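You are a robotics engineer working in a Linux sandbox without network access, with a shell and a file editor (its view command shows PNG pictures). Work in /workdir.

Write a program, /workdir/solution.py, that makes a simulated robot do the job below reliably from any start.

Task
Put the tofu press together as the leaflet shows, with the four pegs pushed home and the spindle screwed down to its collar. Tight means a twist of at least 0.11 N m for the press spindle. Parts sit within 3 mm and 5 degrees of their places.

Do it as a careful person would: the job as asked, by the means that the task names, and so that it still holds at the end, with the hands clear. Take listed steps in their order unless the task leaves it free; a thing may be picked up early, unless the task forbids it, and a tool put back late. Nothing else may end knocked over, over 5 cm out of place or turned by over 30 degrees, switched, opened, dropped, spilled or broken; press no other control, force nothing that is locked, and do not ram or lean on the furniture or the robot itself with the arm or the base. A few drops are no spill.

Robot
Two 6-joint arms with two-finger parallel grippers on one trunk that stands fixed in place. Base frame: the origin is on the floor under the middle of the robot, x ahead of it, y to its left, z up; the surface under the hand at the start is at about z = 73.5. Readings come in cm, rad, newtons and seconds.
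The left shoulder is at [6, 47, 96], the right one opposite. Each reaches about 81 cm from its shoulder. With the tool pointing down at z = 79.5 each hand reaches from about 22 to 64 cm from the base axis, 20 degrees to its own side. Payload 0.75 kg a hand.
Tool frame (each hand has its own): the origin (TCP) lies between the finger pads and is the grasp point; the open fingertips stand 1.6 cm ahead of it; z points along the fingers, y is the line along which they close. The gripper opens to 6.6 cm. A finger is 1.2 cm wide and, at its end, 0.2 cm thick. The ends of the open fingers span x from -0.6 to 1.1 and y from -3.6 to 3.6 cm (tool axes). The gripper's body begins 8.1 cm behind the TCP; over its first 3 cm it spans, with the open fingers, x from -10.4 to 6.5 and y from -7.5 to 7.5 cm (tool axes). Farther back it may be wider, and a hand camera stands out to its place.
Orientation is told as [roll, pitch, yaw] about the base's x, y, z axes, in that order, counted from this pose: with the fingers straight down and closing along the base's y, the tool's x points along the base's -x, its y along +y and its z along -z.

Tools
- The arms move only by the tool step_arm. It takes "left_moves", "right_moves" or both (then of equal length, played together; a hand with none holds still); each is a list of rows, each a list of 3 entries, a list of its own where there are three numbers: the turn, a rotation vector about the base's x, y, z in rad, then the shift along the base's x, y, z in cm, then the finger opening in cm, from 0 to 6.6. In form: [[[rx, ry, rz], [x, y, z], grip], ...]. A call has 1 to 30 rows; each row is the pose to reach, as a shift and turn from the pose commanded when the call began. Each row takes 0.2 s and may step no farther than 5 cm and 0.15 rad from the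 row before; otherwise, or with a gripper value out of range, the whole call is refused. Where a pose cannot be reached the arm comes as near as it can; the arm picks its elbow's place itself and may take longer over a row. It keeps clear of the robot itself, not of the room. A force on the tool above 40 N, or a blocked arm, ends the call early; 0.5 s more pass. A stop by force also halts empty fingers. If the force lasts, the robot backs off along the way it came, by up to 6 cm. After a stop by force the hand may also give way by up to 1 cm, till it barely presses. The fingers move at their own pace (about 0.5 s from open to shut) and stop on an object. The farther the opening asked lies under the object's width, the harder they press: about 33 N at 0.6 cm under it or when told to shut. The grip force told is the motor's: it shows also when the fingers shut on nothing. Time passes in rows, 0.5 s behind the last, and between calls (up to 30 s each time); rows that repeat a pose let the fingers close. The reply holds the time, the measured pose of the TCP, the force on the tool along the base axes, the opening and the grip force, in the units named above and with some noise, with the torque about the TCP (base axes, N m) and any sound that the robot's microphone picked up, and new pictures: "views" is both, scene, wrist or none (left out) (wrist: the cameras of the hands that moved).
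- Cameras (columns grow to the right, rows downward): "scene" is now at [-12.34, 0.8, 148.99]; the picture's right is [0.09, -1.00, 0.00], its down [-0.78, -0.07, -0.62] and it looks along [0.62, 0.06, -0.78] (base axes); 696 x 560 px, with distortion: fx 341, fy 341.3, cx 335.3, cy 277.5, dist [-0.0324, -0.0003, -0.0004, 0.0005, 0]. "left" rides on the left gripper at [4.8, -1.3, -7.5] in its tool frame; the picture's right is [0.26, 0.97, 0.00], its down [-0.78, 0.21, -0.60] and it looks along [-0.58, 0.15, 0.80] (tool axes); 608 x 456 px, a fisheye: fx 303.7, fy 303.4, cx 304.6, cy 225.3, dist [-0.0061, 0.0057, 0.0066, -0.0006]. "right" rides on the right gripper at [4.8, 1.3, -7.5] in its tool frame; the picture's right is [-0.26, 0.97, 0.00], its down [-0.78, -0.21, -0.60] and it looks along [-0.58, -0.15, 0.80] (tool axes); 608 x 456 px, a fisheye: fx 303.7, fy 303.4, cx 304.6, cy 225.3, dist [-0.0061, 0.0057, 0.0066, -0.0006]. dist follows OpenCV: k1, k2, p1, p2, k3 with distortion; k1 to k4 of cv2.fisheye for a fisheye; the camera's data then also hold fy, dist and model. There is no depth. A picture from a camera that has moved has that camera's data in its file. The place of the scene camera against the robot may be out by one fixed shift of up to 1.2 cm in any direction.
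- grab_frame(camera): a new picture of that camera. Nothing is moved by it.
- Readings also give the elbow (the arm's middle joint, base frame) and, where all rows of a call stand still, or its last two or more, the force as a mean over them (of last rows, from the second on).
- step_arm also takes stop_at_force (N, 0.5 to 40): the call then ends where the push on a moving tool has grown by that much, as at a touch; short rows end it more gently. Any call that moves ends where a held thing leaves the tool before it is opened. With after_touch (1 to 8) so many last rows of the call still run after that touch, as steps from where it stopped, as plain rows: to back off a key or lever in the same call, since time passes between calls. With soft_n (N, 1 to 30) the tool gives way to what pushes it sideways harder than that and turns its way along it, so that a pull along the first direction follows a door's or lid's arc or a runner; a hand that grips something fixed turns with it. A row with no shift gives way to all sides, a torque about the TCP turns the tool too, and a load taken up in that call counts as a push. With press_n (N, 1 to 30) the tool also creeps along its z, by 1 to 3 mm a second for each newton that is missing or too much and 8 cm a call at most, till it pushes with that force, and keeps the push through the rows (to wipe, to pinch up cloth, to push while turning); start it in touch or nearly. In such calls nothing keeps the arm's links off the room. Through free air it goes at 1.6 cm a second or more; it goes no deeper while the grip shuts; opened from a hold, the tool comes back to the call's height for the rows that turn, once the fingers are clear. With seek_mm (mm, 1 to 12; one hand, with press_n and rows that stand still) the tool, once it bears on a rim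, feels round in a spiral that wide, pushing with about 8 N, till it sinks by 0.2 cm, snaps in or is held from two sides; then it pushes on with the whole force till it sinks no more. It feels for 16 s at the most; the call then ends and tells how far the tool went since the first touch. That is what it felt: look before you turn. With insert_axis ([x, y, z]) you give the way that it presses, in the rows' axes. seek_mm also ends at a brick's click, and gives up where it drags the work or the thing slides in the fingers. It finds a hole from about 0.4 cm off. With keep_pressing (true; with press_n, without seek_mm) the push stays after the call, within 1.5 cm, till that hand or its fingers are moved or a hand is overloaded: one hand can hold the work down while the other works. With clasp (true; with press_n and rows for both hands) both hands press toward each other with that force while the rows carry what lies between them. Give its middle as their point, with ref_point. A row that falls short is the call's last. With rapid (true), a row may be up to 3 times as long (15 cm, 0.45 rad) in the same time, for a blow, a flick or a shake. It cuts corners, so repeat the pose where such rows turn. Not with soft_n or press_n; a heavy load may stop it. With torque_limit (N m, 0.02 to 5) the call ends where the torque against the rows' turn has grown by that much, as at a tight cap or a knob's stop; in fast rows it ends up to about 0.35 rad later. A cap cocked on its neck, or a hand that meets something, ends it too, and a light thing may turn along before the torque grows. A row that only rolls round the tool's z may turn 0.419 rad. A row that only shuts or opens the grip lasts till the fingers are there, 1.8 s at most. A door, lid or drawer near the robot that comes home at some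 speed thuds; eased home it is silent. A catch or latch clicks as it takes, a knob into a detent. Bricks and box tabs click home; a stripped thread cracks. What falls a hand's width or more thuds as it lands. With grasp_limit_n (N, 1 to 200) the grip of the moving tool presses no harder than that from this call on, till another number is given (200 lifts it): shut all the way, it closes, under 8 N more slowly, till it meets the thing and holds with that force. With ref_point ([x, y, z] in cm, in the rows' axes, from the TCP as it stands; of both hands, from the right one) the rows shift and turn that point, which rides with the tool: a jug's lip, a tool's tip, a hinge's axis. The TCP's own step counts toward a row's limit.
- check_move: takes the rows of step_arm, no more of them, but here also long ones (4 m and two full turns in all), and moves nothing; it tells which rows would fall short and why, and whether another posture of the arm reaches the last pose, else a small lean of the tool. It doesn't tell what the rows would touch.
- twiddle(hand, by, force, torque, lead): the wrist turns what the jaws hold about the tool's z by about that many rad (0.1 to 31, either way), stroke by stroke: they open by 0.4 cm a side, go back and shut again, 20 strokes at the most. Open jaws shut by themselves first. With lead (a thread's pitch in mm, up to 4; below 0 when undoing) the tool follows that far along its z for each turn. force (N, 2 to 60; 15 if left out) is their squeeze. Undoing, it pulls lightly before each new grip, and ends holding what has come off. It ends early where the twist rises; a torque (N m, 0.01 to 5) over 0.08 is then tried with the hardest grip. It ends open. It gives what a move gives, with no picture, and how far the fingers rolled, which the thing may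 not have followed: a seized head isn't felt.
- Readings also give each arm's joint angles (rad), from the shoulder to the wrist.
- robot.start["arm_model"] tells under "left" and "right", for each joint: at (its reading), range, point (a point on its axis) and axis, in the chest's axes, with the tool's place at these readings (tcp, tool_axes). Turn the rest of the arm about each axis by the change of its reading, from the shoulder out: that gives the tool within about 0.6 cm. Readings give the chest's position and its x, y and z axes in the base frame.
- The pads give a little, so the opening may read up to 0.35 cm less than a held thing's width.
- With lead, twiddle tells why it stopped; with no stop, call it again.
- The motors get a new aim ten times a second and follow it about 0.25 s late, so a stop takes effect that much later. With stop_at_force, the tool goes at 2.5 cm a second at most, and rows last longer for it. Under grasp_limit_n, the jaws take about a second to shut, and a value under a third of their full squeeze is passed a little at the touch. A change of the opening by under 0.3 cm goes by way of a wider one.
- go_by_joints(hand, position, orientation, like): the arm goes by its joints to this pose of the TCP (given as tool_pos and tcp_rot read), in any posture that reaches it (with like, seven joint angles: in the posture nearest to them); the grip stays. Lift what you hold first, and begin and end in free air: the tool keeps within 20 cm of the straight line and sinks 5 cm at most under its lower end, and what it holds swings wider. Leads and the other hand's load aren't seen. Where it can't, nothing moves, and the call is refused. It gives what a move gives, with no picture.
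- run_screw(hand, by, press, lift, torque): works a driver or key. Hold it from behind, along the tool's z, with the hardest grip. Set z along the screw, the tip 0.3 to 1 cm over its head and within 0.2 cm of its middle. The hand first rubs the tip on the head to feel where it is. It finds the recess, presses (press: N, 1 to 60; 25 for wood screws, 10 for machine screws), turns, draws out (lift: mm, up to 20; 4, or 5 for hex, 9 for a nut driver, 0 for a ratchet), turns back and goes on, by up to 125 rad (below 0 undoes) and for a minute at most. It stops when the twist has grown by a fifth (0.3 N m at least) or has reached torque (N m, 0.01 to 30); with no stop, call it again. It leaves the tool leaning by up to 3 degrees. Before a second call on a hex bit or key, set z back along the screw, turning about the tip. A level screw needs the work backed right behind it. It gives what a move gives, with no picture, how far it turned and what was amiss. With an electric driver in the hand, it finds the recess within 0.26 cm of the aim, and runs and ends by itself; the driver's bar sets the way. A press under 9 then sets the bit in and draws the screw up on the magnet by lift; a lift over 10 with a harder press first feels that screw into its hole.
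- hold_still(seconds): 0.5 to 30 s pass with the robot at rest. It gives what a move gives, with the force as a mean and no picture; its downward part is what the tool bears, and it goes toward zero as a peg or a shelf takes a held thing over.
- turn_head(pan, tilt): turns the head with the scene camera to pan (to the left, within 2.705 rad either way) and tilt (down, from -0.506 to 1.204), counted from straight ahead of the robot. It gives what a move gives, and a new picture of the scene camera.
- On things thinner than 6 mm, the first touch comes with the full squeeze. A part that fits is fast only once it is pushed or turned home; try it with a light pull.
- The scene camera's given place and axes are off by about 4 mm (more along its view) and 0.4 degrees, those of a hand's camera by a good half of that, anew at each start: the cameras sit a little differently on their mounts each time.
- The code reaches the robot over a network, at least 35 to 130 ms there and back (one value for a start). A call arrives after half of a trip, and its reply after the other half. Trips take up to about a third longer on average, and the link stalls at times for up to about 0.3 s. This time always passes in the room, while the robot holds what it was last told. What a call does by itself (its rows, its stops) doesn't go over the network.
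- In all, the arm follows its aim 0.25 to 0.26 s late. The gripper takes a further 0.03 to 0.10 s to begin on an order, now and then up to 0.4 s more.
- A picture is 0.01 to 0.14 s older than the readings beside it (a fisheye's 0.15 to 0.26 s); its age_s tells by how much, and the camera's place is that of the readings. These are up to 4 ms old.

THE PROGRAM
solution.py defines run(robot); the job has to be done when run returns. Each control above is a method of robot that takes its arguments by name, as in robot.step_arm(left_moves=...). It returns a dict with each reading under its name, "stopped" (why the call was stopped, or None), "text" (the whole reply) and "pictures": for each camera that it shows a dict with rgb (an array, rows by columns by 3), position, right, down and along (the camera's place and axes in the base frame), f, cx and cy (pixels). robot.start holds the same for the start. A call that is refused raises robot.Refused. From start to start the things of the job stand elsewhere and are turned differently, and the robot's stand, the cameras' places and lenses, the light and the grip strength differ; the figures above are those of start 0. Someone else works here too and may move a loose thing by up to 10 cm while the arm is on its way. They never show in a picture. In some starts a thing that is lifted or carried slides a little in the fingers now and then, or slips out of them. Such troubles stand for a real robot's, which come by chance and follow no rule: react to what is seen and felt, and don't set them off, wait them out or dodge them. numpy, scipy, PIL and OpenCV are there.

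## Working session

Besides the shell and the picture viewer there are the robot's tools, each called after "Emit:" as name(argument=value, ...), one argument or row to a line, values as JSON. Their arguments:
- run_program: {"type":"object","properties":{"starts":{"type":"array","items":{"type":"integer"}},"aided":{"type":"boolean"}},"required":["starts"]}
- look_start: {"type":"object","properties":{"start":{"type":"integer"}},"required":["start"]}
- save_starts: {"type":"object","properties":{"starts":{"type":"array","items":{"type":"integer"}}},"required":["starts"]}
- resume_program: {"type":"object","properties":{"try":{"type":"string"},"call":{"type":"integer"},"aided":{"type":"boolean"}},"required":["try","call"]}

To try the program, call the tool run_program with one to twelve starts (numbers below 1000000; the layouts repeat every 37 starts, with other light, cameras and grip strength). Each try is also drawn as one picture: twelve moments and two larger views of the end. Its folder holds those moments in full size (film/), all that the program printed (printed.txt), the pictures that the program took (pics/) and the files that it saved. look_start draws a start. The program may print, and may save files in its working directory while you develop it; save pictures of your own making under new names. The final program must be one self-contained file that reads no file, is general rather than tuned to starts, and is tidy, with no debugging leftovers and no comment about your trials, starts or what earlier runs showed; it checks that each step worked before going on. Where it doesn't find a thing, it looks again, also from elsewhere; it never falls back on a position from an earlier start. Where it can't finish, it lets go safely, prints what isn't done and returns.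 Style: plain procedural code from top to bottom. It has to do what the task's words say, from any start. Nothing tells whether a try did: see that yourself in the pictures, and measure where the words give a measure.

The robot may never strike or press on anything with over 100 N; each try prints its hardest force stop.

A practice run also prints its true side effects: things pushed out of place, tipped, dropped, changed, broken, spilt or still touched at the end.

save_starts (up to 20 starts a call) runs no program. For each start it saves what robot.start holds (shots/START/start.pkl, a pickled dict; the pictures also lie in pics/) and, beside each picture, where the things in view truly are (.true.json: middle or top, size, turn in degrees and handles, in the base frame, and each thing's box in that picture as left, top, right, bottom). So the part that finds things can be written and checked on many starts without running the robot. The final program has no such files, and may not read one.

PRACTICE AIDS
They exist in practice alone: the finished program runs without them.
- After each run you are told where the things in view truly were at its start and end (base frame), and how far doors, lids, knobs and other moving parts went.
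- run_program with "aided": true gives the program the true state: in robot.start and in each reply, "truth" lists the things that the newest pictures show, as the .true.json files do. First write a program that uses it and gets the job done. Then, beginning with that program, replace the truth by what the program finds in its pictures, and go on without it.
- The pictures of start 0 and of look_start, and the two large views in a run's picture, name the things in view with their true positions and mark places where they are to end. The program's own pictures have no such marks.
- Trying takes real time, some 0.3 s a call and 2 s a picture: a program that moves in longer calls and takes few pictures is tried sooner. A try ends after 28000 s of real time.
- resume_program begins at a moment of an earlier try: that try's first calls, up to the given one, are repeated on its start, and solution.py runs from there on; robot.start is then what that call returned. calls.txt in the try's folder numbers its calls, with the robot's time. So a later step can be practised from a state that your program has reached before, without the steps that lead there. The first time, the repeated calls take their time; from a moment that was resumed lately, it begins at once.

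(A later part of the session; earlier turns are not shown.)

```bash
cd /workdir; sed -n 328,380p src/70_task.py; cat src/10_math.py src/20_models.py
```

```text
    seated = tool_at(name, job, 0)
    sweep = joints_for(hand, np.array([pose_of(hand), seated, seated @ shift((0, 0, -STANDOFF))]))
    lines = [mouth.mean(0) - pose_of(each + " camera")[:3, 3] for each in (HANDS if anew else [hand])]
    q = plan_view(OTHER[hand], groups, (16, 20, 25, 32), (0.4, 0.65, 0.9, 1.15), sweep, lines)
    travel(robot, OTHER[hand], parking(OTHER[hand]) if q is None else q)


def line_up(robot, name, job, aside):
    """Hold a part half a stride over the mouth of its place, as exactly as the cameras can tell."""
    hand, heading, height = PARENT[name], -goal_of(job)[:3, Z], job["depth"] + STRIDE / 2
    settle(robot, hand, tool_at(name, job, height + 0.5, aside), heading, 0, at(LOCAL[name], job["tips"]), 1)
    for attempt in range(3):
        tool, tips = tool_at(name, job, height, aside), at(LOCAL[name], job["tips"])
        if off_line(at(tool, tips) - at(pose_of(hand), tips), heading) < 0.08 * attempt:
            break
        settle(robot, hand, tool, heading, 0.06, tips)
        look(robot)
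        if attempt and misfit(name, job)[1] > 1.5:
            raise RuntimeError("something keeps it from its place")


def approach(name, job, aside):
    """The postures of the run-up that ends half a stride inside the mouth of a part's place."""
    tool = tool_at(name, job, job["depth"] + STRIDE / 2, aside)
    return run_up(PARENT[name], tool, -goal_of(job)[:3, Z], at(tool @ LOCAL[name], job["tips"]).mean(0))


def look_after_push(robot, name):
    shaken(PARENT[name])
    look(robot, doubted="bed" if PARTS[name] == "peg" else None)


def rub(robot, name, job, aside=(0, 0)):
    """Move a part round in a small spiral while it bears lightly on what stops it."""
    hand, height, share = PARENT[name], misfit(name, job)[0] - 0.45, np.linspace(0, 1, 20)[1:, None]
    spiral = 0.3 * np.minimum(share / 0.75, (1 - share) / 0.25) ** 0.7 * np.c_[np.cos(17 * share), np.sin(17 * share)]
    follow(robot, hand, joints_for(hand, np.array([tool_at(name, job, height, spot) for spot in spiral + aside])), 0)


def start_in(robot, name, job):
    """Bring a part through the mouth of its place; where it lands on the rim, try again a little aside."""
    hand, twin = PARENT[name], nearest_twin(name, goal_of(job))
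    aside = -0.06 * twin[Z, :2]  # a level push rises a little as it sets off
    line_up(robot, name, job, aside)
    follow(robot, hand, approach(name, job, aside)[-1:], 0)
    for _ in range(5):
        error = tip_errors(name, job).mean(0)
        if error[Z] < job["depth"] - 0.2:
            break
        aside = np.clip(0.5 * aside - 0.3 * error[:2] + RANDOM.normal(0, 0.04, 2), -0.2, 0.2)
        far, near, there, beyond = approach(name, job, aside)
        follow(robot, hand, [there, near, far, far, near, *np.linspace(there, beyond, 4)], 0)
    look_after_push(robot, name)
"""Put the tofu press together in the order of its leaflet.

Every part, both hands and the three cameras are nodes of one pose estimate. Pictures correct
it by matching the edges of solid models, and each grasp, handover and insertion is planned
from it and then checked against new pictures. Lengths are in cm, angles in rad, and poses are
4 x 4 matrices.
"""
import cv2
import numpy as np
from scipy.sparse.csgraph import dijkstra
from scipy.spatial.transform import Rotation

HANDS = ("left", "right")
OTHER = {"left": "right", "right": "left"}
SIDE = {"left": 1, "right": -1}
BOTH = (-1, 1)
X, Y, Z = 0, 1, 2
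PI = np.pi
EYE = np.eye(4)
UP = np.array([0.0, 0.0, 1.0])
TABLE_HEIGHT = 73.5
RANDOM = np.random.default_rng(0)
inv = np.linalg.inv


# ---------------------------------------------------------------- poses

def norm(v):
    return np.sqrt(np.einsum("...i,...i", v, v))


def unit(v):
    return v / (norm(v)[..., None] + 1e-12)


def shift(p):
    p = np.asarray(p, float)
    pose = np.zeros(p.shape[:-1] + (4, 4)) + EYE
    pose[..., :3, 3] = p
    return pose


def turn(axis, angle):
    pose = np.zeros(np.shape(angle) + (4, 4)) + EYE
    i, j = (axis + 1) % 3, (axis + 2) % 3
    pose[..., i, i] = pose[..., j, j] = np.cos(angle)
    pose[..., j, i] = np.sin(angle)
    pose[..., i, j] = -np.sin(angle)
    return pose


def turns(count):
    """Evenly spaced turns about z."""
    return turn(Z, np.arange(count) * 2 * PI / count)


def at(pose, points):
    """Points carried by one pose or by each of many."""
    return points @ np.swapaxes(pose[..., :3, :3], -1, -2) + pose[..., None, :3, 3]


def from_step(step):
    """The pose given by a shift and a rotation vector."""
    step = np.array(step, float)
    pose = shift(step[..., :3])
    pose[..., :3, :3] = Rotation.from_rotvec(step[..., 3:]).as_matrix()
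    return pose


def to_step(pose):
    return np.concatenate([pose[..., :3, 3], Rotation.from_matrix(pose[..., :3, :3]).as_rotvec()], -1)


def adjoint(pose):
    """Maps a small step in a pose's own axes to the same step in its parent's axes."""
    axes, out = pose[:3, :3], np.zeros((6, 6))
    out[:3, :3] = out[3:, 3:] = axes
    out[:3, 3:] = np.cross(pose[:3, 3], axes.T).T
    return out


def grid(*ranges):
    return np.stack(np.meshgrid(*ranges, indexing="ij"), -1).reshape(-1, len(ranges))


# ---------------------------------------------------------------- the arms

JOINT_AXES = (Z, Y, Y, Z, Y, Z)
UPPER_ARM, FOREARM, WRIST_TO_TCP = (6.0, 0.0, 30.0), 30.0, 19.97
JOINT_LOW = np.array([-2.0, -1.2, 0.42, -2.8, 0.22, -2.9])
JOINT_HIGH = np.array([2.0, 1.22, 2.7, 2.8, 2.12, 2.9])
JOINT_STOPS = np.array([3.05, 1.22, 3.1, 3.05, 2.19, 3.05])
PAD, FINGERTIP = (0.3, 0.0, 0.6), (0.42, 0.0, 1.57)


def shoulder(hand):
    return np.array([6.0, 47.0 * SIDE[hand], 96.0])


def arm_frames(hand, q):
    """The poses of the six joints and of the tool."""
    none = (0, 0, 0)
    pose, frames = shift(shoulder(hand)), []
    for k, link in enumerate((none, none, UPPER_ARM, (0, 0, FOREARM), none, none)):
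        pose = pose @ shift(link) @ turn(JOINT_AXES[k], q[..., k])
        frames.append(pose)
    return frames + [pose @ shift((0, 0, WRIST_TO_TCP))]


def tool_pose(hand, q):
    return arm_frames(hand, q)[-1]


def joints_for(hand, pose):
    """Joint angles, elbow up, for tool poses; a pose too far away gets an elbow out of range."""
    wrist = pose[..., :3, 3] - WRIST_TO_TCP * pose[..., :3, 2] - shoulder(hand)
    upper, crank = np.hypot(UPPER_ARM[X], UPPER_ARM[Z]), np.arctan2(UPPER_ARM[X], UPPER_ARM[Z])
    bend = np.arccos(np.clip((norm(wrist) ** 2 - upper ** 2 - FOREARM ** 2) / (2 * upper * FOREARM), -1, 1))
    lean = np.arctan2(norm(wrist[..., :2]), wrist[..., Z])
    lean = lean - np.arctan2(FOREARM * np.sin(bend), upper + FOREARM * np.cos(bend))
    waist = np.arctan2(wrist[..., Y], wrist[..., X])
    rest = turn(Y, -lean - bend) @ turn(Z, -waist) @ pose
    return np.stack([waist, lean - crank, bend + crank, np.arctan2(rest[..., 1, 2], rest[..., 0, 2]),
                     np.arccos(np.clip(rest[..., 2, 2], -1, 1)), np.arctan2(rest[..., 2, 1], -rest[..., 2, 0])], -1)


def leeway(q):
    """How far a posture is from the nearest joint limit."""
    return np.minimum(q - JOINT_LOW, JOINT_HIGH - q).min(-1)


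def finger_balls():
    """Balls (x, y, z, radius) that fill the finger whose pad lies in the plane y = 0."""
    balls = []
    for z in (1.45, 1.1, 0.7, 0.2, -0.4, -1.1, -1.9, -2.9, -4.0, -5.4):
        inner, outer = max(0, -0.13 * z), min(0.92 - 0.43 * z, 2.9)
        radius = (outer - inner) / 2
        back, front = min(-0.5, -0.62 + 0.35 * z) + 0.6 * radius, 1.27 - 0.24 * z - 0.6 * radius
        balls += [(x, inner + radius, z, radius) for x in np.linspace(back, front, 4)]
    return np.array(balls + [(x, 1.9, -7.2, 1.6) for x in (-1.4, 1.4)])


def body_balls(hand):
    """Balls that fill the gripper's rail, motor, bracket and camera."""
    rail = [(x, y, -9.6, 2.0) for x in (-1.2, 1.2) for y in np.linspace(-6.2, 6.2, 6)]
    motor = [(-1.0, 0, -13.0, 3.8), (-0.5, 0, -16.5, 3.8)]
    bracket = [(-5.5, 0, -12.5, 2.0)] + [(x, y, -12.2, 2.8) for x in (-8.0, -9.6) for y in (-0.8, 0.8)]
    return np.array(rail + motor + bracket + [(5.3, -1.4 * SIDE[hand], -8.3, 1.8)])


FINGER_BALLS = finger_balls()
HAND_BALLS = {hand: np.vstack([FINGER_BALLS, FINGER_BALLS * [1, -1, 1, 1], body_balls(hand)]) for hand in HANDS}


def hand_balls(hand, opening):
    """Centres, in the tool's axes, and radii of the hand's balls at one or many openings."""
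    balls = HAND_BALLS[hand]
    jaw = np.sign(balls[:, :3]) * [0, 0.5, 0] * (np.arange(len(balls)) < 2 * len(FINGER_BALLS))[:, None]
    return balls[:, :3] + np.multiply.outer(opening, jaw), balls[:, 3]


def arm_balls(hand, q, opening):
    """Centres and radii of balls that fill the arm and the hand at one or many postures."""
    frames, (centres, radii) = arm_frames(hand, q), hand_balls(hand, opening)
    upper, fore = np.linspace((0, 0, 16), (3, 0, 30), 3), np.linspace((0, 0, 0), (0, 0, FOREARM), 9)
    centres = np.concatenate([at(frames[1], upper), at(frames[2], fore), at(frames[6], centres)], -2)
    return centres, np.r_[[5.5] * len(upper), [4.5] * len(fore), radii]


# ---------------------------------------------------------------- solid models

UNKNOWN, BLUE, WHITE, PALE, RED, DARK = range(6)
# Per material: log red/blue, log red/green, and log brightness against the mat's.
COLOURS = np.array([[0, 0, 0], [-0.5, -0.24, 0], [0, 0, 0.3], [0.4, 0.14, 0.2], [0.61, 0.3, -0.4], [0.3, 0.21, -0.5]])

PLATE, SOCKET_X, SOCKET_TOP, SLAT_X, LONG_Y, SHORT_X = 2.0, 11.54, 5.6, 3.11, 5.07, 6.54
SHOULDER_Z, LOWER_HOLE, UPPER_HOLE, BEAM_TOP = 13.0, 2.03, 15.75, 2.2
PEG_SHANK, PEG_LENGTH = 4.6, 6.8
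THREAD_Z, COLLAR_Z, KNOB_Z, KNOB_TOP, KNOB_FLATS, KNOB_WIDTH = 3.05, 5.1, 6.6, 8.45, 3.88, 4.3


def box(x, y, low, high, length, width, material, rotation=EYE):
    half = np.array([length, width, high - low]) / 2
    return shift((x, y, (low + high) / 2)) @ rotation, half, False, material


def post(x, y, low, high, radius, material):
    return shift((x, y, (low + high) / 2)), np.array([radius, radius, (high - low) / 2]), True, material


def ring(centre, radius, rotation=EYE):
    """Points and directions along the rim of a hole."""
    rim = shift(centre) @ rotation @ turns(max(8, int(22 * radius))) @ shift((radius, 0, 0))
    return rim[:, :3, 3], rim[:, :3, Y]


def material_at(solids, points):
    found = np.full(len(points), -1)
    for frame, half, is_round, material in solids:
        u = np.abs(at(inv(frame), points)) / half
        found[(u.max(1) <= 1) & (norm(u[:, :2]) * is_round <= 1)] = material
    return found


def solid_edges(half, is_round):
    """Points on a solid's edges, with the edges' directions and the normals of both faces."""
    edges, axes = [], np.eye(3)
    if is_round:
        for end in BOTH:
            points, along = ring((0, 0, end * half[Z]), half[X])
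            edges.append((points, along, unit(points * [1, 1, 0]), unit(points * [0, 0, 1])))
    else:
        for k, a, b in grid(range(3), BOTH, BOTH):
            one, two = a * axes[k - 1], b * axes[k - 2]
            count = int(np.clip(half[k] / 0.17, 1, 24))
            points = (np.linspace(-1, 1, 2 * count + 1)[1::2, None] * axes[k] + one + two) * half
            edges.append(np.broadcast_arrays(points, axes[k], one, two))
    return [np.vstack(column) for column in zip(*edges)]


def shape(solids, rings=(), scenery=()):
    """A model: its solids, its outer edges, and points that fill it. Scenery gives no edges."""
    edges = list(rings)
    for frame, half, is_round, material in solids:
        points, along, one, two = solid_edges(half, is_round)
        beside = [material_at(solids, at(frame, points + 0.01 * way)) for way in (one + two, one - two, two - one)]
        outer = (np.array(beside) != material).all(0)
        edges.append((at(frame, points[outer]), along[outer] @ frame[:3, :3].T))
    points, along = (np.vstack(column) for column in zip(*edges))
    cloud = RANDOM.uniform(points.min(0), points.max(0), (3000, 3))
    cloud = cloud[material_at(solids, cloud) >= 0][:240]
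    frames, half, is_round, material = (np.array(column) for column in zip(*solids, *scenery))
    return dict(frames=frames, half=half, round=is_round, material=material, points=points, along=along,
                cloud=cloud, cloud_material=material_at(solids, cloud))


def mat_shape():
    """The work mat, from the middle of its top, with the fixtures on and around it."""
    scenery = [box(7.5, -8.5, -5, -1.2, 75, 130, PALE), box(-5.5, -62.5, -1.2, 6.5, 41, 29, UNKNOWN),
               box(17.0, 22.5, -1.8, 28, 0.5, 42, UNKNOWN, turn(Y, 0.48)), box(37, -53, -1.2, 9, 18, 28, UNKNOWN)]
    scenery += [box(0, 59, -1.2, 70, 120, 2, UNKNOWN)]
    fixtures = [box(-24.47, -27.5, 0, 1.4, 0.6, 17.6, WHITE), box(-20.35, -27.5, 0, 1.8, 0.6, 16.8, WHITE)]
    fixtures += [box(x, 34.25, 0, 1.8, 0.8, 16.6, WHITE) for x in (-13.5, -7.5)]
    fixtures += [box(1, y, 0, 1.8, 3.78, 4.78, WHITE) for y in (-22, -29.5)]
    fixtures += [post(1, -38.5, 0, 1.8, 1.28, WHITE), post(-11.5, -38.5, 0, 1.3, 1.16, WHITE)]
    return shape([box(0, 0, -1.2, 0, 56, 90, BLUE)] + fixtures[4:], scenery=scenery + fixtures[:4])


def bed_shape():
    solids, rings = [box(0, 0, 0, PLATE, 28, 16, PALE)], []
    for a, b in grid(BOTH, BOTH):
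        solids += [box(a * SOCKET_X + b * 1.945, 0, PLATE, SOCKET_TOP, 0.77, 3.68, RED),
                   box(a * SOCKET_X, b * 1.45, PLATE, SOCKET_TOP, 3.12, 0.78, RED),
                   box(0, a * LONG_Y + b * 0.82, PLATE, PLATE + 0.67, 9, 0.35, RED),
                   box(a * 8.92, b * LONG_Y, PLATE, PLATE + 0.67, 0.35, 1.56, RED),
                   post(a * SLAT_X, b * 2.2, PLATE, PLATE + 1.02, 0.39, RED)]
        rings.append(ring((a * SOCKET_X, b * 1.84, PLATE + LOWER_HOLE), 0.45, turn(X, PI / 2)))
    return shape(solids, rings)


def upright_shape():
    return shape([box(0, 0, 0, SHOULDER_Z, 3, 2, RED), box(0, 0, SHOULDER_Z, 17.6, 1.8, 2, RED)],
                 [ring((0, y, z), 0.45, turn(X, PI / 2)) for y in BOTH for z in (LOWER_HOLE, UPPER_HOLE)])


def beam_shape():
    solids, end = [box(0, 0, 0, BEAM_TOP, 2 * SOCKET_X - 1.95, 3.6, RED)], 14 - SOCKET_X - 0.975
    solids += [box(a * (14 - end / 2), 0, 0, BEAM_TOP, end, 3.6, RED) for a in BOTH]
    solids += [box(a * SOCKET_X, b * 1.4325, 0, BEAM_TOP, 1.95, 0.735, RED) for a in BOTH for b in BOTH]
    return shape(solids, [ring((0, 0, z), 0.97) for z in (0, BEAM_TOP)])


def slat_shape():
    drains = [ring((x, y, 1.6), 0.18) for x in (-1.4, 1.4) for y in (-3, -1.5, 0, 1.5, 3)]
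    return shape([box(0, 0, 0, 1.6, 4.6, 7.8, PALE)], drains + [ring((0, y, 1.6), 0.455) for y in (-2.2, 2.2)])


def side_shape(length, notch, notch_low):
    """A side of the mould, with two notches through its upper or its lower half."""
    end = length / 2 - notch - 0.61
    return shape([box(0, 0, 3 - notch_low, 6 - notch_low, length, 1.1, PALE),
                  box(0, 0, notch_low, notch_low + 3, 2 * notch - 1.22, 1.1, PALE)]
                 + [box(a * (length - end) / 2, 0, notch_low, notch_low + 3, end, 1.1, PALE) for a in BOTH])


def spindle_shape():
    knob = [box(0, 0, KNOB_Z, KNOB_TOP, KNOB_FLATS / 3 ** 0.5, KNOB_FLATS, RED, third) for third in turns(3)]
    return shape([post(0, 0, 0, THREAD_Z, 0.75, RED), post(0, 0, THREAD_Z, COLLAR_Z, 0.85, RED),
                  post(0, 0, COLLAR_Z, KNOB_Z, 1.31, RED)] + knob)


SHAPES = {
    "mat": mat_shape(), "bed": bed_shape(), "upright": upright_shape(), "beam": beam_shape(), "slat": slat_shape(),
    "long side": side_shape(17.2, SHORT_X, 3), "short side": side_shape(14.2, LONG_Y, 0), "spindle": spindle_shape(),
    "lid": shape([box(0, 0, 0, 1.1, 11.6, 8.6, PALE), box(0, 0, 1.1, 5.2, 6, 2.8, RED)], [ring((0, 0, 5.2), 0.67)]),
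    "block": shape([post(0, 0, 0, 1, 0.59, RED), post(0, 0, 1, 3.7, 1.8, RED), post(0, 0, 3.7, 4, 1.5, RED)]),
    "peg": shape([post(0, 0, 0, 0.5, 0.32, DARK), post(0, 0, 0.5, PEG_SHANK, 0.4, DARK),
                  post(0, 0, PEG_SHANK, PEG_LENGTH, 0.8, DARK)]),
}
# Per kind of part, largest first: how many there are, how many turns about z leave it the same,
# and the turns by which it can rest on a flat surface, the usual one first.
ON_FACE = [turn(X, PI / 2)]
KINDS = {
    "bed": (1, 2, [EYE]),
    "beam": (1, 2, [EYE] + ON_FACE),
    "long side": (2, 2, [EYE, turn(X, PI)] + ON_FACE),
    "short side": (2, 2, [EYE, turn(X, PI)] + ON_FACE),
    "lid": (1, 2, [EYE, turn(X, 2.19)]),
    "upright": (2, 2, [EYE, turn(Y, PI / 2)] + ON_FACE),
    "slat": (2, 2, [EYE, turn(Y, PI / 2)] + ON_FACE),
    "spindle": (1, 24, [EYE, turn(X, PI), turn(X, 1.39)]),
    "block": (1, 24, [EYE, turn(X, PI), turn(X, 0.69)] + ON_FACE),
    "peg": (4, 24, [turn(X, 1.48)]),
}
PARTS = {f"{kind} {k + 1}" if count > 1 else kind: kind for kind, (count, _, _) in KINDS.items() for k in range(count)}
REVERSIBLE = ("slat", "beam")  # these look the same upside down
# Where the racks on the mat hold their parts.
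RACK_SLOTS = {
    "short side": [shift((-10.5, y, 0.3)) for y in (27.5, 32)],
    "long side": [shift((-10.5, y, 0.3)) for y in (36.5, 41)],
    "peg": [shift((-18.4, y, 1.7)) @ turn(Y, -PI / 2) for y in (-20, -25, -30, -35)],
}


def model(name):
    return SHAPES[PARTS.get(name, name)]


def symmetries(name):
    return turns(KINDS[PARTS[name]][1])
```

```bash
cd /workdir; cat src/30_state.py src/60_motion.py src/65_look.py
```

```text
# ---------------------------------------------------------------- the pose estimate

# A node has a pose in its parent's axes and six slots in the covariance. A hand hangs on its
# arm's joint readings plus their unknown offsets; its own pose is the small error left over.
NAMES = [hand + end for hand in HANDS for end in (" joints", "", " camera")] + ["scene camera", "mat", *PARTS]
SLOTS = {name: slice(6 * k, 6 * k + 6) for k, name in enumerate(NAMES)}
SIZE = 6 * len(NAMES)
COVARIANCE = np.zeros((SIZE, SIZE))
PARENT, LOCAL = {}, {}
FITTED, SEATS = {}, {}  # the part of each finished job, and each such part's seat in the bed's axes
LOST = {}  # the last pose of each part that has gone missing
ARMS = {hand: {} for hand in HANDS}
WANDER = np.array([0.12, 0.12, 0.12, 0.0035, 0.0035, 0.0035])
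SLIP = np.array([0.1, 0.01, 0.1, 0.003, 0.03, 0.003])
JOLT = np.array([0.1, 0.1, 0.1, 0.02, 0.02, 0.02])


def locate(name):
    """A node's pose in the base frame, and how that pose moves with the estimate's slots."""
    slope = np.zeros((6, SIZE))
    if name is None:
        return EYE, slope
    if name.endswith("joints"):
        hand = name.split()[0]
        frames = arm_frames(hand, ARMS[hand]["read"] + LOCAL[name])
        axes = np.array([frame[:3, axis] for frame, axis in zip(frames, JOINT_AXES)])
        slope[:, SLOTS[name]] = np.hstack([np.cross([frame[:3, 3] for frame in frames[:6]], axes), axes]).T
        return frames[6], slope
    pose, slope = locate(PARENT[name])
    pose = pose @ LOCAL[name]
    slope[:, SLOTS[name]] = adjoint(pose)
    return pose, slope


def pose_of(name):
    return locate(name)[0]


def relative(name, base):
    """A node's pose in another's axes, and how it moves in its own axes with the slots."""
    (pose, slope), (base_pose, base_slope) = locate(name), locate(base)
    return inv(base_pose) @ pose, adjoint(inv(pose)) @ (slope - base_slope)


def posture(hand):
    return joints_for(hand, pose_of(hand))


def bodies():
    return [name for name in ("mat", *PARTS) if name in PARENT]


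def unknown_parts():
    return [name for name in PARTS if name not in PARENT]


def held_by(hand):
    return next((name for name in PARTS if PARENT.get(name) == hand), None)


def nudge(step):
    for name in PARENT:
        part = step[SLOTS[name]]
        if part.any():
            LOCAL[name] = LOCAL[name] + part if name.endswith("joints") else LOCAL[name] @ from_step(part)


def loosen(name, spread, frame=None):
    """Add uncertainty to a node, along and about the axes of a frame (its own by default)."""
    carry = np.eye(6) if frame is None else adjoint(inv(pose_of(name)) @ frame)
    COVARIANCE[SLOTS[name], SLOTS[name]] += (carry * np.square(spread)) @ carry.T


def put(name, parent, pose, spread):
    """Start a node afresh at a pose in the base frame, uncertain along the base's axes."""
    PARENT[name], LOCAL[name] = parent, inv(pose_of(parent)) @ pose
    COVARIANCE[SLOTS[name]] = COVARIANCE[:, SLOTS[name]] = 0
    loosen(name, spread, shift(pose[:3, 3]))


def attach(name, parent):
    """Let a part ride on another node from now on."""
    change = np.eye(SIZE)
    LOCAL[name], change[SLOTS[name]] = relative(name, parent)
    PARENT[name] = parent
    COVARIANCE[:] = change @ COVARIANCE @ change.T


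def lose(name):
    LOST[name] = pose_of(name)
    del PARENT[name]


def constrain(name, base, expected, spread):
    """Take in that a node is at an expected pose in another's axes, within a spread."""
    pose, slope = relative(name, base)
    gain = COVARIANCE @ slope.T @ inv(slope @ COVARIANCE @ slope.T + np.diag(np.square(spread)))
    nudge(gain @ to_step(inv(pose) @ expected))
    COVARIANCE[:] -= gain @ slope @ COVARIANCE


def wander(hand, amount):
    """Forget part of what is known of a hand's leftover error, as its arm has moved."""
    keep = np.exp(-amount)
    LOCAL[hand] = from_step(keep * to_step(LOCAL[hand]))
    COVARIANCE[SLOTS[hand]] *= keep
    COVARIANCE[:, SLOTS[hand]] *= keep
    loosen(hand, WANDER * np.sqrt(1 - keep ** 2))


def may_slip(hand, amount):
    """Allow for a hand's load having slid or turned between the pads."""
    if held_by(hand):
        loosen(held_by(hand), amount * SLIP, pose_of(hand) @ shift(PAD))


def remember():
    return dict(PARENT), dict(LOCAL), COVARIANCE.copy()


def restore(state):
    PARENT.clear()
    PARENT.update(state[0])
    LOCAL.update(state[1])
    COVARIANCE[:] = state[2]


def read_joints(reply, hand):
    roll, pitch, yaw = reply[hand + "_tcp_rot"]
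    pose = shift(reply[hand + "_tool_pos"]) @ turn(Z, yaw) @ turn(Y, pitch) @ turn(X, roll) @ turn(Y, PI)
    return joints_for(hand, pose)


def stated_pose(picture):
    pose = shift(picture["position"])
    pose[:3, :3] = np.transpose([picture["right"], picture["down"], picture["along"]])
    return from_step(to_step(pose))


def begin_estimate(start):
    for table in (PARENT, FITTED, SEATS, LOST):
        table.clear()
    COVARIANCE[:] = 0
    for hand in HANDS:
        joints, read = hand + " joints", read_joints(start, hand)
        ARMS[hand].update(read=read, width=start[hand + "_grip_width"])
        PARENT[joints], LOCAL[joints] = None, np.zeros(6)
        COVARIANCE[SLOTS[joints], SLOTS[joints]] = np.diag(np.square([0.025, 0.015, 0.015, 0.05, 0.03, 0.04]))
        put(hand, joints, tool_pose(hand, read), WANDER)
        put(hand + " camera", hand, stated_pose(start["pictures"][hand]), [0.25] * 3 + [0.005] * 3)


# ---------------------------------------------------------------- moving

# A joint stands off its command by a sag, plus a band of friction against the way it last moved.
# Sag and drag are per unit of the weight's turning load on the joint.
SAG = np.array([0, -7.5, -7.7, -30, -21, 0]) / 1000
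BAND = np.array([4.6, 4.0, 4.0, 3.4, 3.4, 6.0]) / 1000
DRAG = np.array([0, 3.4, 3.9, 0, 0, 0]) / 1000
STRIDE = 1.1


def lead(hand, q, way=0):
    """How far the command has to lie beyond a posture that the joints come to in given ways."""
    frames = arm_frames(hand, q)
    masses = np.array([frames[2][:3, 3], frames[4][:3, 3], (frames[6] @ shift((-1, 0, -11)))[:3, 3]])
    borne = [(0.5, 0.5, 1)] * 2 + [(0, 0.5, 1)] * 4
    load = np.array([np.cross(weights @ (masses - frame[:3, 3]), frame[:3, axis])[Z] / 30
                     for frame, axis, weights in zip(frames, JOINT_AXES, borne)])
    return SAG * load + (BAND + DRAG * np.abs(load)) * way


def begin_arms():
    for hand, arm in ARMS.items():
        arm.update(command=arm["read"] + lead(hand, arm["read"]), grip=WIDE)


def take_readings(reply):
    """Bring the estimate up to a reply's readings, and notice a part that has left a hand."""
    for hand, arm in ARMS.items():
        read = read_joints(reply, hand)
        wander(hand, 1.5 * norm((read - arm["read"]) * JOINT_PACE))
        arm.update(read=read, width=reply[hand + "_grip_width"])
    for hand, arm in ARMS.items():
        name = held_by(hand)
        if name and arm["width"] < max(0.2, arm["holding"] - 1.6):
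            attach(name, "bed")
            if name not in SEATS and not is_started(name, job_for(name)):
                lose(name)
            raise RuntimeError(f"the {PARTS[name]} has slipped out of the {hand} hand")


def rows_for(hand, commands):
    """The rows of one call through joint commands."""
    start, poses = tool_pose(hand, ARMS[hand]["command"]), tool_pose(hand, commands)
    turned = Rotation.from_matrix(poses[:, :3, :3] @ start[:3, :3].T).as_rotvec()
    return [[a, b, float(ARMS[hand]["grip"])] for a, b in zip(turned.tolist(), (poses - start)[:, :3, 3].tolist())]


def row_count(hand, start, end, stride, swing):
    """How many rows a straight move of the joints takes at a stride in cm and a swing in rad."""
    poses = tool_pose(hand, np.linspace(start, end, 9))
    steps = to_step(inv(poses[:-1]) @ poses[1:])
    return int(8 * max(norm(steps[:, :3]).max() / stride, norm(steps[:, 3:]).max() / swing)) + 1


def send(robot, hand, commands, **options):
    """One call that takes a hand through joint commands; tells why it was stopped, if it was."""
    reply = robot.step_arm(**{hand + "_moves": rows_for(hand, commands)}, **options)
    read = read_joints(reply, hand)
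    cut_short = reply["stopped"] or "out of reach" in reply["text"]
    ARMS[hand]["command"] = read + lead(hand, read) if cut_short else commands[-1]
    if reply["stopped"]:
        ARMS[OTHER[hand]]["command"] = read_joints(reply, OTHER[hand])
    take_readings(reply)
    return reply["stopped"]


def follow(robot, hand, path, learning=0.8, **options):
    """Move an arm through postures, a row each, leading every joint by its sag and its friction.

    In free air a share of what it misses by goes to correct where its command is taken to be.
    A move that may touch learns nothing, and tells whether it was stopped.
    """
    arm = ARMS[hand]
    last, way, aims = arm["read"], np.zeros(6), []
    for wanted in np.array(path) - posture(hand) + arm["read"]:
        moves = np.abs(wanted - last) > 0.0012
        way, last = np.where(moves, np.sign(wanted - last), way), np.where(moves, wanted, last)
        aims.append(np.clip(wanted + lead(hand, wanted, way), JOINT_LOW - 0.12, JOINT_STOPS))
    while aims:
        commands = [arm["command"]]
        while aims and len(commands) <= 30:
            count = row_count(hand, commands[-1], aims[0], 4.7, 0.14)
            commands.append(aims.pop(0) if count == 1 else commands[-1] + (aims[0] - commands[-1]) / count)
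        stopped = send(robot, hand, np.array(commands[1:]), **options)
        if stopped and learning:
            raise RuntimeError(f"the {hand} arm was stopped: {stopped}")
        if stopped:
            return True
    missed = arm["command"] - arm["read"] - lead(hand, arm["read"], way)
    arm["command"] = arm["command"] - learning * np.abs(way) * missed / max(1, np.abs(missed).max() / 0.06)
    return False


def glide(robot, hand, tool, stride=1.2, learning=0.5):
    """Move the tool straight to a pose."""
    start = pose_of(hand)
    step = to_step(inv(start) @ tool)
    count = int(max(norm(step[:3]), 10 * norm(step[3:])) / stride) + 1
    path = joints_for(hand, start @ from_step(np.outer(np.arange(1, count + 1) / count, step)))
    if leeway(path).min() < -0.1:
        raise RuntimeError(f"the {hand} arm cannot reach")
    return follow(robot, hand, path, learning)


def run_up(hand, tool, heading, pivot):
    """Postures two strides and one stride before a pose, at it, and one stride on along a heading.

    The tool tips a little about the pivot on the way, so that the elbow keeps sliding.
    """
    wrist = tool[:3, 3] - WRIST_TO_TCP * tool[:3, Z]
    outward = unit(wrist - shoulder(hand))
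    lever, stretch = np.cross(wrist - pivot, outward), heading @ outward
    least = 0.3 * min(1, joints_for(hand, tool)[2] - 0.2)
    tipping = lever / (lever @ lever + 60) * (0 if stretch > least else min(0, -least - 0.5 * stretch))
    strides = from_step(np.outer((-1, 0, 1), np.r_[STRIDE * heading, tipping]))
    before, there, beyond = joints_for(hand, shift(pivot) @ strides @ shift(-pivot) @ tool)
    if leeway(there) < -0.1:
        raise RuntimeError(f"the {hand} arm cannot reach")
    step = np.copysign(np.maximum(np.abs(there - before), 0.005), there - before)
    return np.array([there - 2 * step, there - step, there, beyond])


def settle(robot, hand, tool, heading, within, points=(PAD,), attempts=4):
    """Come to a pose, by the same run-up every time, until given points of the tool are read to be there."""
    wanted = at(tool, np.array(points))
    path = run_up(hand, tool, heading, wanted.mean(0))[[0, 0, 1, 2]]
    for attempt, learning in enumerate((0.7, 0.6, 0.4, 0.3)[:attempts]):
        follow(robot, hand, path, learning)
        if off_line(at(pose_of(hand), np.array(points)) - wanted, heading) < within * (1 + attempt / 6):
            break


def off_line(errors, heading):
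    """The largest of some errors, with their parts along a heading counting a third."""
    return norm(errors - np.outer(errors @ heading, heading) * 2 / 3).max()


def rest(robot, hand, rows=1):
    return send(robot, hand, np.tile(ARMS[hand]["command"], (rows, 1)))


def set_grip(robot, hand, opening):
    ARMS[hand]["grip"] = opening
    if rest(robot, hand, 2):
        rest(robot, hand, 2)


def get_clear(robot, hand, ways):
    """Draw a hand and its load straight away from what is near, along the freest of the given ways."""
    distances = np.arange(0, 12.1, 0.5)
    tools = shift(np.multiply.outer(distances, ways)) @ pose_of(hand)
    q = joints_for(hand, tools)
    gaps = np.minimum(2, room(hand, q, ARMS[hand]["width"]))
    merit = gaps + np.cumsum(np.minimum(gaps - gaps[0].clip(max=0), 0) - 9 * (leeway(q) < -0.07), 0)
    k, way = np.unravel_index(np.argmax(merit - 0.03 * distances[:, None]), merit.shape)
    if k:
        glide(robot, hand, tools[k, way], learning=0)


def parking(hand):
    return np.array([-0.25 * SIDE[hand], -0.5, 1.7, 0, 1.7, 0])


def travel(robot, hand, goal, opening=WIDE):
    """Take an arm to a posture by a clear route, sending the other away if it is in the way."""
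    arm, other = ARMS[hand], OTHER[hand]
    if norm(goal - posture(hand)) < 0.01 and (held_by(hand) or arm["grip"] == opening):
        return
    size = arm["width"] if held_by(hand) else max(opening, arm["width"])
    crowded = not held_by(other) and room(hand, goal, size) < min(1.5, room(hand, goal, size, []))
    nodes = None if crowded else route(hand, goal, size)
    if nodes is None and not held_by(other) and norm(goal - parking(hand)) > 0:
        travel(robot, other, parking(other))
    for _ in range(2):
        nodes = route(hand, goal, size) if nodes is None else nodes
    if nodes is None:
        raise RuntimeError(f"the {hand} arm finds no clear way")
    path = [nodes[0]]
    for node in nodes[1:]:
        path += list(np.linspace(path[-1], node, row_count(hand, path[-1], node, 3.9, 0.125) + 1)[1:])
    if not held_by(hand):
        arm["grip"] = opening
    may_slip(hand, 1)
    follow(robot, hand, [0.65 * path[0] + 0.35 * path[1], *path[1:-1], 0.3 * path[-2] + 0.7 * path[-1], path[-1]])


# ---------------------------------------------------------------- looking

def is_seen(quality, name):
    return name in quality and quality[name][0] > 10 and quality[name][1] > 0.5


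def slipped_poses(name, widely):
    """Poses to which a held part may have sunk or swung between the pads."""
    pad = pose_of(PARENT[name]) @ shift(PAD)
    sinking = np.r_[unit(-pad[Z, :3] * [1, 0, 1]), 0, 0, 0]
    steps = [np.outer(np.arange(-0.8, 3, 0.4), sinking), np.outer((-0.2, -0.12, -0.06, 0.06, 0.12, 0.2), np.eye(6)[4])]
    if widely:
        steps += [np.outer(RANDOM.uniform(0, 2.5, 60), sinking) + RANDOM.normal(size=(60, 6)) * SLIP * [2, 1, 2, 1, 8, 1],
                  RANDOM.normal(size=(60, 6)) * SLIP * [7, 5, 7, 5, 8, 5]]
    return pad @ from_step(np.vstack(steps)) @ inv(pad) @ pose_of(name)


def regain(name, pictures):
    """Find a part again that may not be where it was thought to be; True if it is found."""
    pose, parent, slides = pose_of(name), PARENT[name], np.arange(-1.6, 1.7, 0.4)
    if parent in HANDS:
        may_slip(parent, 2)
        present = fit_from(pictures, name, [pose])
        return fit_from(pictures, name, [pose_of(name), *slipped_poses(name, present < 0.5)]) > 0.45
    spread, starts = RESTING, [pose]
    if name == "bed":
        spread, starts = RESTING * [1, 1, 0, 0, 0, 0.4], [pose, *pose @ shift(grid([0], slides, [0]))]
    elif parent == "bed":
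        spread, starts = 3 * JOLT, [pose, *pose @ shift(grid([0], [0], slides * 0.7))]
        job = job_for(name)
        home = nearest_twin(name, goal_of(job)) @ shift(job["floor"] * UP)
        starts.append(pose_of("bed") @ SEATS[name] if name in SEATS else home)
    loosen(name, spread, shift(pose[:3, 3]))
    if fit_from(pictures, name, [*starts, *jiggle(np.tile(pose, (8, 1, 1)), spread)]) > 0.49:
        return True
    return parent == "mat" and find(name, pictures, name != "bed") and is_seen(fit(pictures, [name]), name)


def look(robot, cameras=HANDS, doubted=None):
    """Take pictures and correct the estimate by them; returns them and how well each body matched."""
    rest(robot, "left")
    pictures = [prepare(robot.grab_frame(camera=camera)["pictures"][camera], camera) for camera in cameras]
    for hand in HANDS:
        wander(hand, 0.03)
        may_slip(hand, 0.15)
    for name in bodies()[1:]:
        loosen(name, JOLT / 12 * (FLAT if name == "bed" else 1))
    before = remember()
    quality = fit(pictures, bodies())
    # The bed comes first, as it carries other parts along.
    for names in (bodies()[1:2], bodies()[2:]):
        changed = False
        for name in names:
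            if quality[name][0] > 20 and (name == doubted or not is_seen(quality, name)):
                fitted = remember()
                if name == "bed":
                    restore(before)
                if regain(name, pictures):
                    before[1][name], changed = LOCAL[name], True
                    before[2][SLOTS[name], SLOTS[name]] += np.diag(np.square(JOLT * (3 * FLAT if name == "bed" else 2)))
                else:
                    restore(fitted)
        if changed:
            restore(before)
            quality = fit(pictures, bodies())
    return [pin(picture) for picture in pictures], quality


def look_at(robot, hand, points, distance, across=None):
    """Bring a free hand's camera to where it looks down on some points."""
    q = plan_view(hand, [points], [distance, 1.2 * distance], (0.1, 0.35, 0.6, 0.85), [], across)
    if q is not None:
        travel(robot, hand, q)


def survey(robot, variety=0):
    """Look the whole mat over, from above and with both hands, and find the parts that are not known.

    The place where a part has gone missing is also looked at from two sides. Variety shifts the viewpoints.
    """
    for hand in HANDS:
        travel(robot, hand, parking(hand))
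    pictures, patch = look(robot, ["scene"])[0], grid(np.linspace(-14, 14, 8), np.linspace(-18, 18, 10), [2])
    for hand, x, y in (("left", -10, 25), ("right", -14, -30), ("right", 8, -24), ("left", -4, 0)):
        middle = (x, y, 0) + min(variety, 3) * RANDOM.uniform(-3, 3, 3) * [1, 1, 0]
        look_at(robot, hand, at(pose_of("mat"), middle + patch), 36)
        pictures += look(robot, [hand])[0]
    for spot in [np.r_[LOST[name][:2, 3], pose_of("mat")[Z, 3]] for name in unknown_parts() if name in LOST]:
        hand, lines = "left" if spot[Y] > 0 else "right", [UP, UP]
        for _ in range(2):
            look_at(robot, hand, spot + 0.6 * patch, 25, lines)
            pictures += look(robot, [hand])[0]
            lines += 2 * [spot - pose_of(hand + " camera")[:3, 3]]
    find_missing(pictures)


def get_bearings(robot):
    """Find the mat and the large parts with the scene camera, and both hands by those."""
    for hand in HANDS:
        start = posture(hand)
        above = start - [0, 0.2, 0, 0, 0, 0]
        follow(robot, hand, [above, parking(hand)])
    for pan, tilt in ((0, 0.85), (0.15, 0.75), (-0.15, 0.95)):
        reply = robot.turn_head(pan=pan, tilt=tilt)
        take_readings(reply)
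        for name in bodies():
            del PARENT[name]
        put("scene camera", None, stated_pose(reply["pictures"]["scene"]), [0.7] * 3 + [0.008] * 3)
        picture = prepare(reply["pictures"]["scene"], "scene")
        if find_mat(picture):
            for name in sorted(PARTS, reverse=True):
                find_in_rack(name, [picture])
            if find("bed", [picture]):
                break
    else:
        raise RuntimeError("the bed is not to be seen")
    for name in ("beam", "lid"):
        find(name, [picture])
    fit([picture], bodies())
    for hand in HANDS:
        look_at(robot, hand, at(pose_of("bed"), model("bed")["points"][::4]) + (0, 8 * SIDE[hand], 0), 42)
        rest(robot, hand)
        find_hand(hand, prepare(robot.grab_frame(camera=hand)["pictures"][hand], hand))
```

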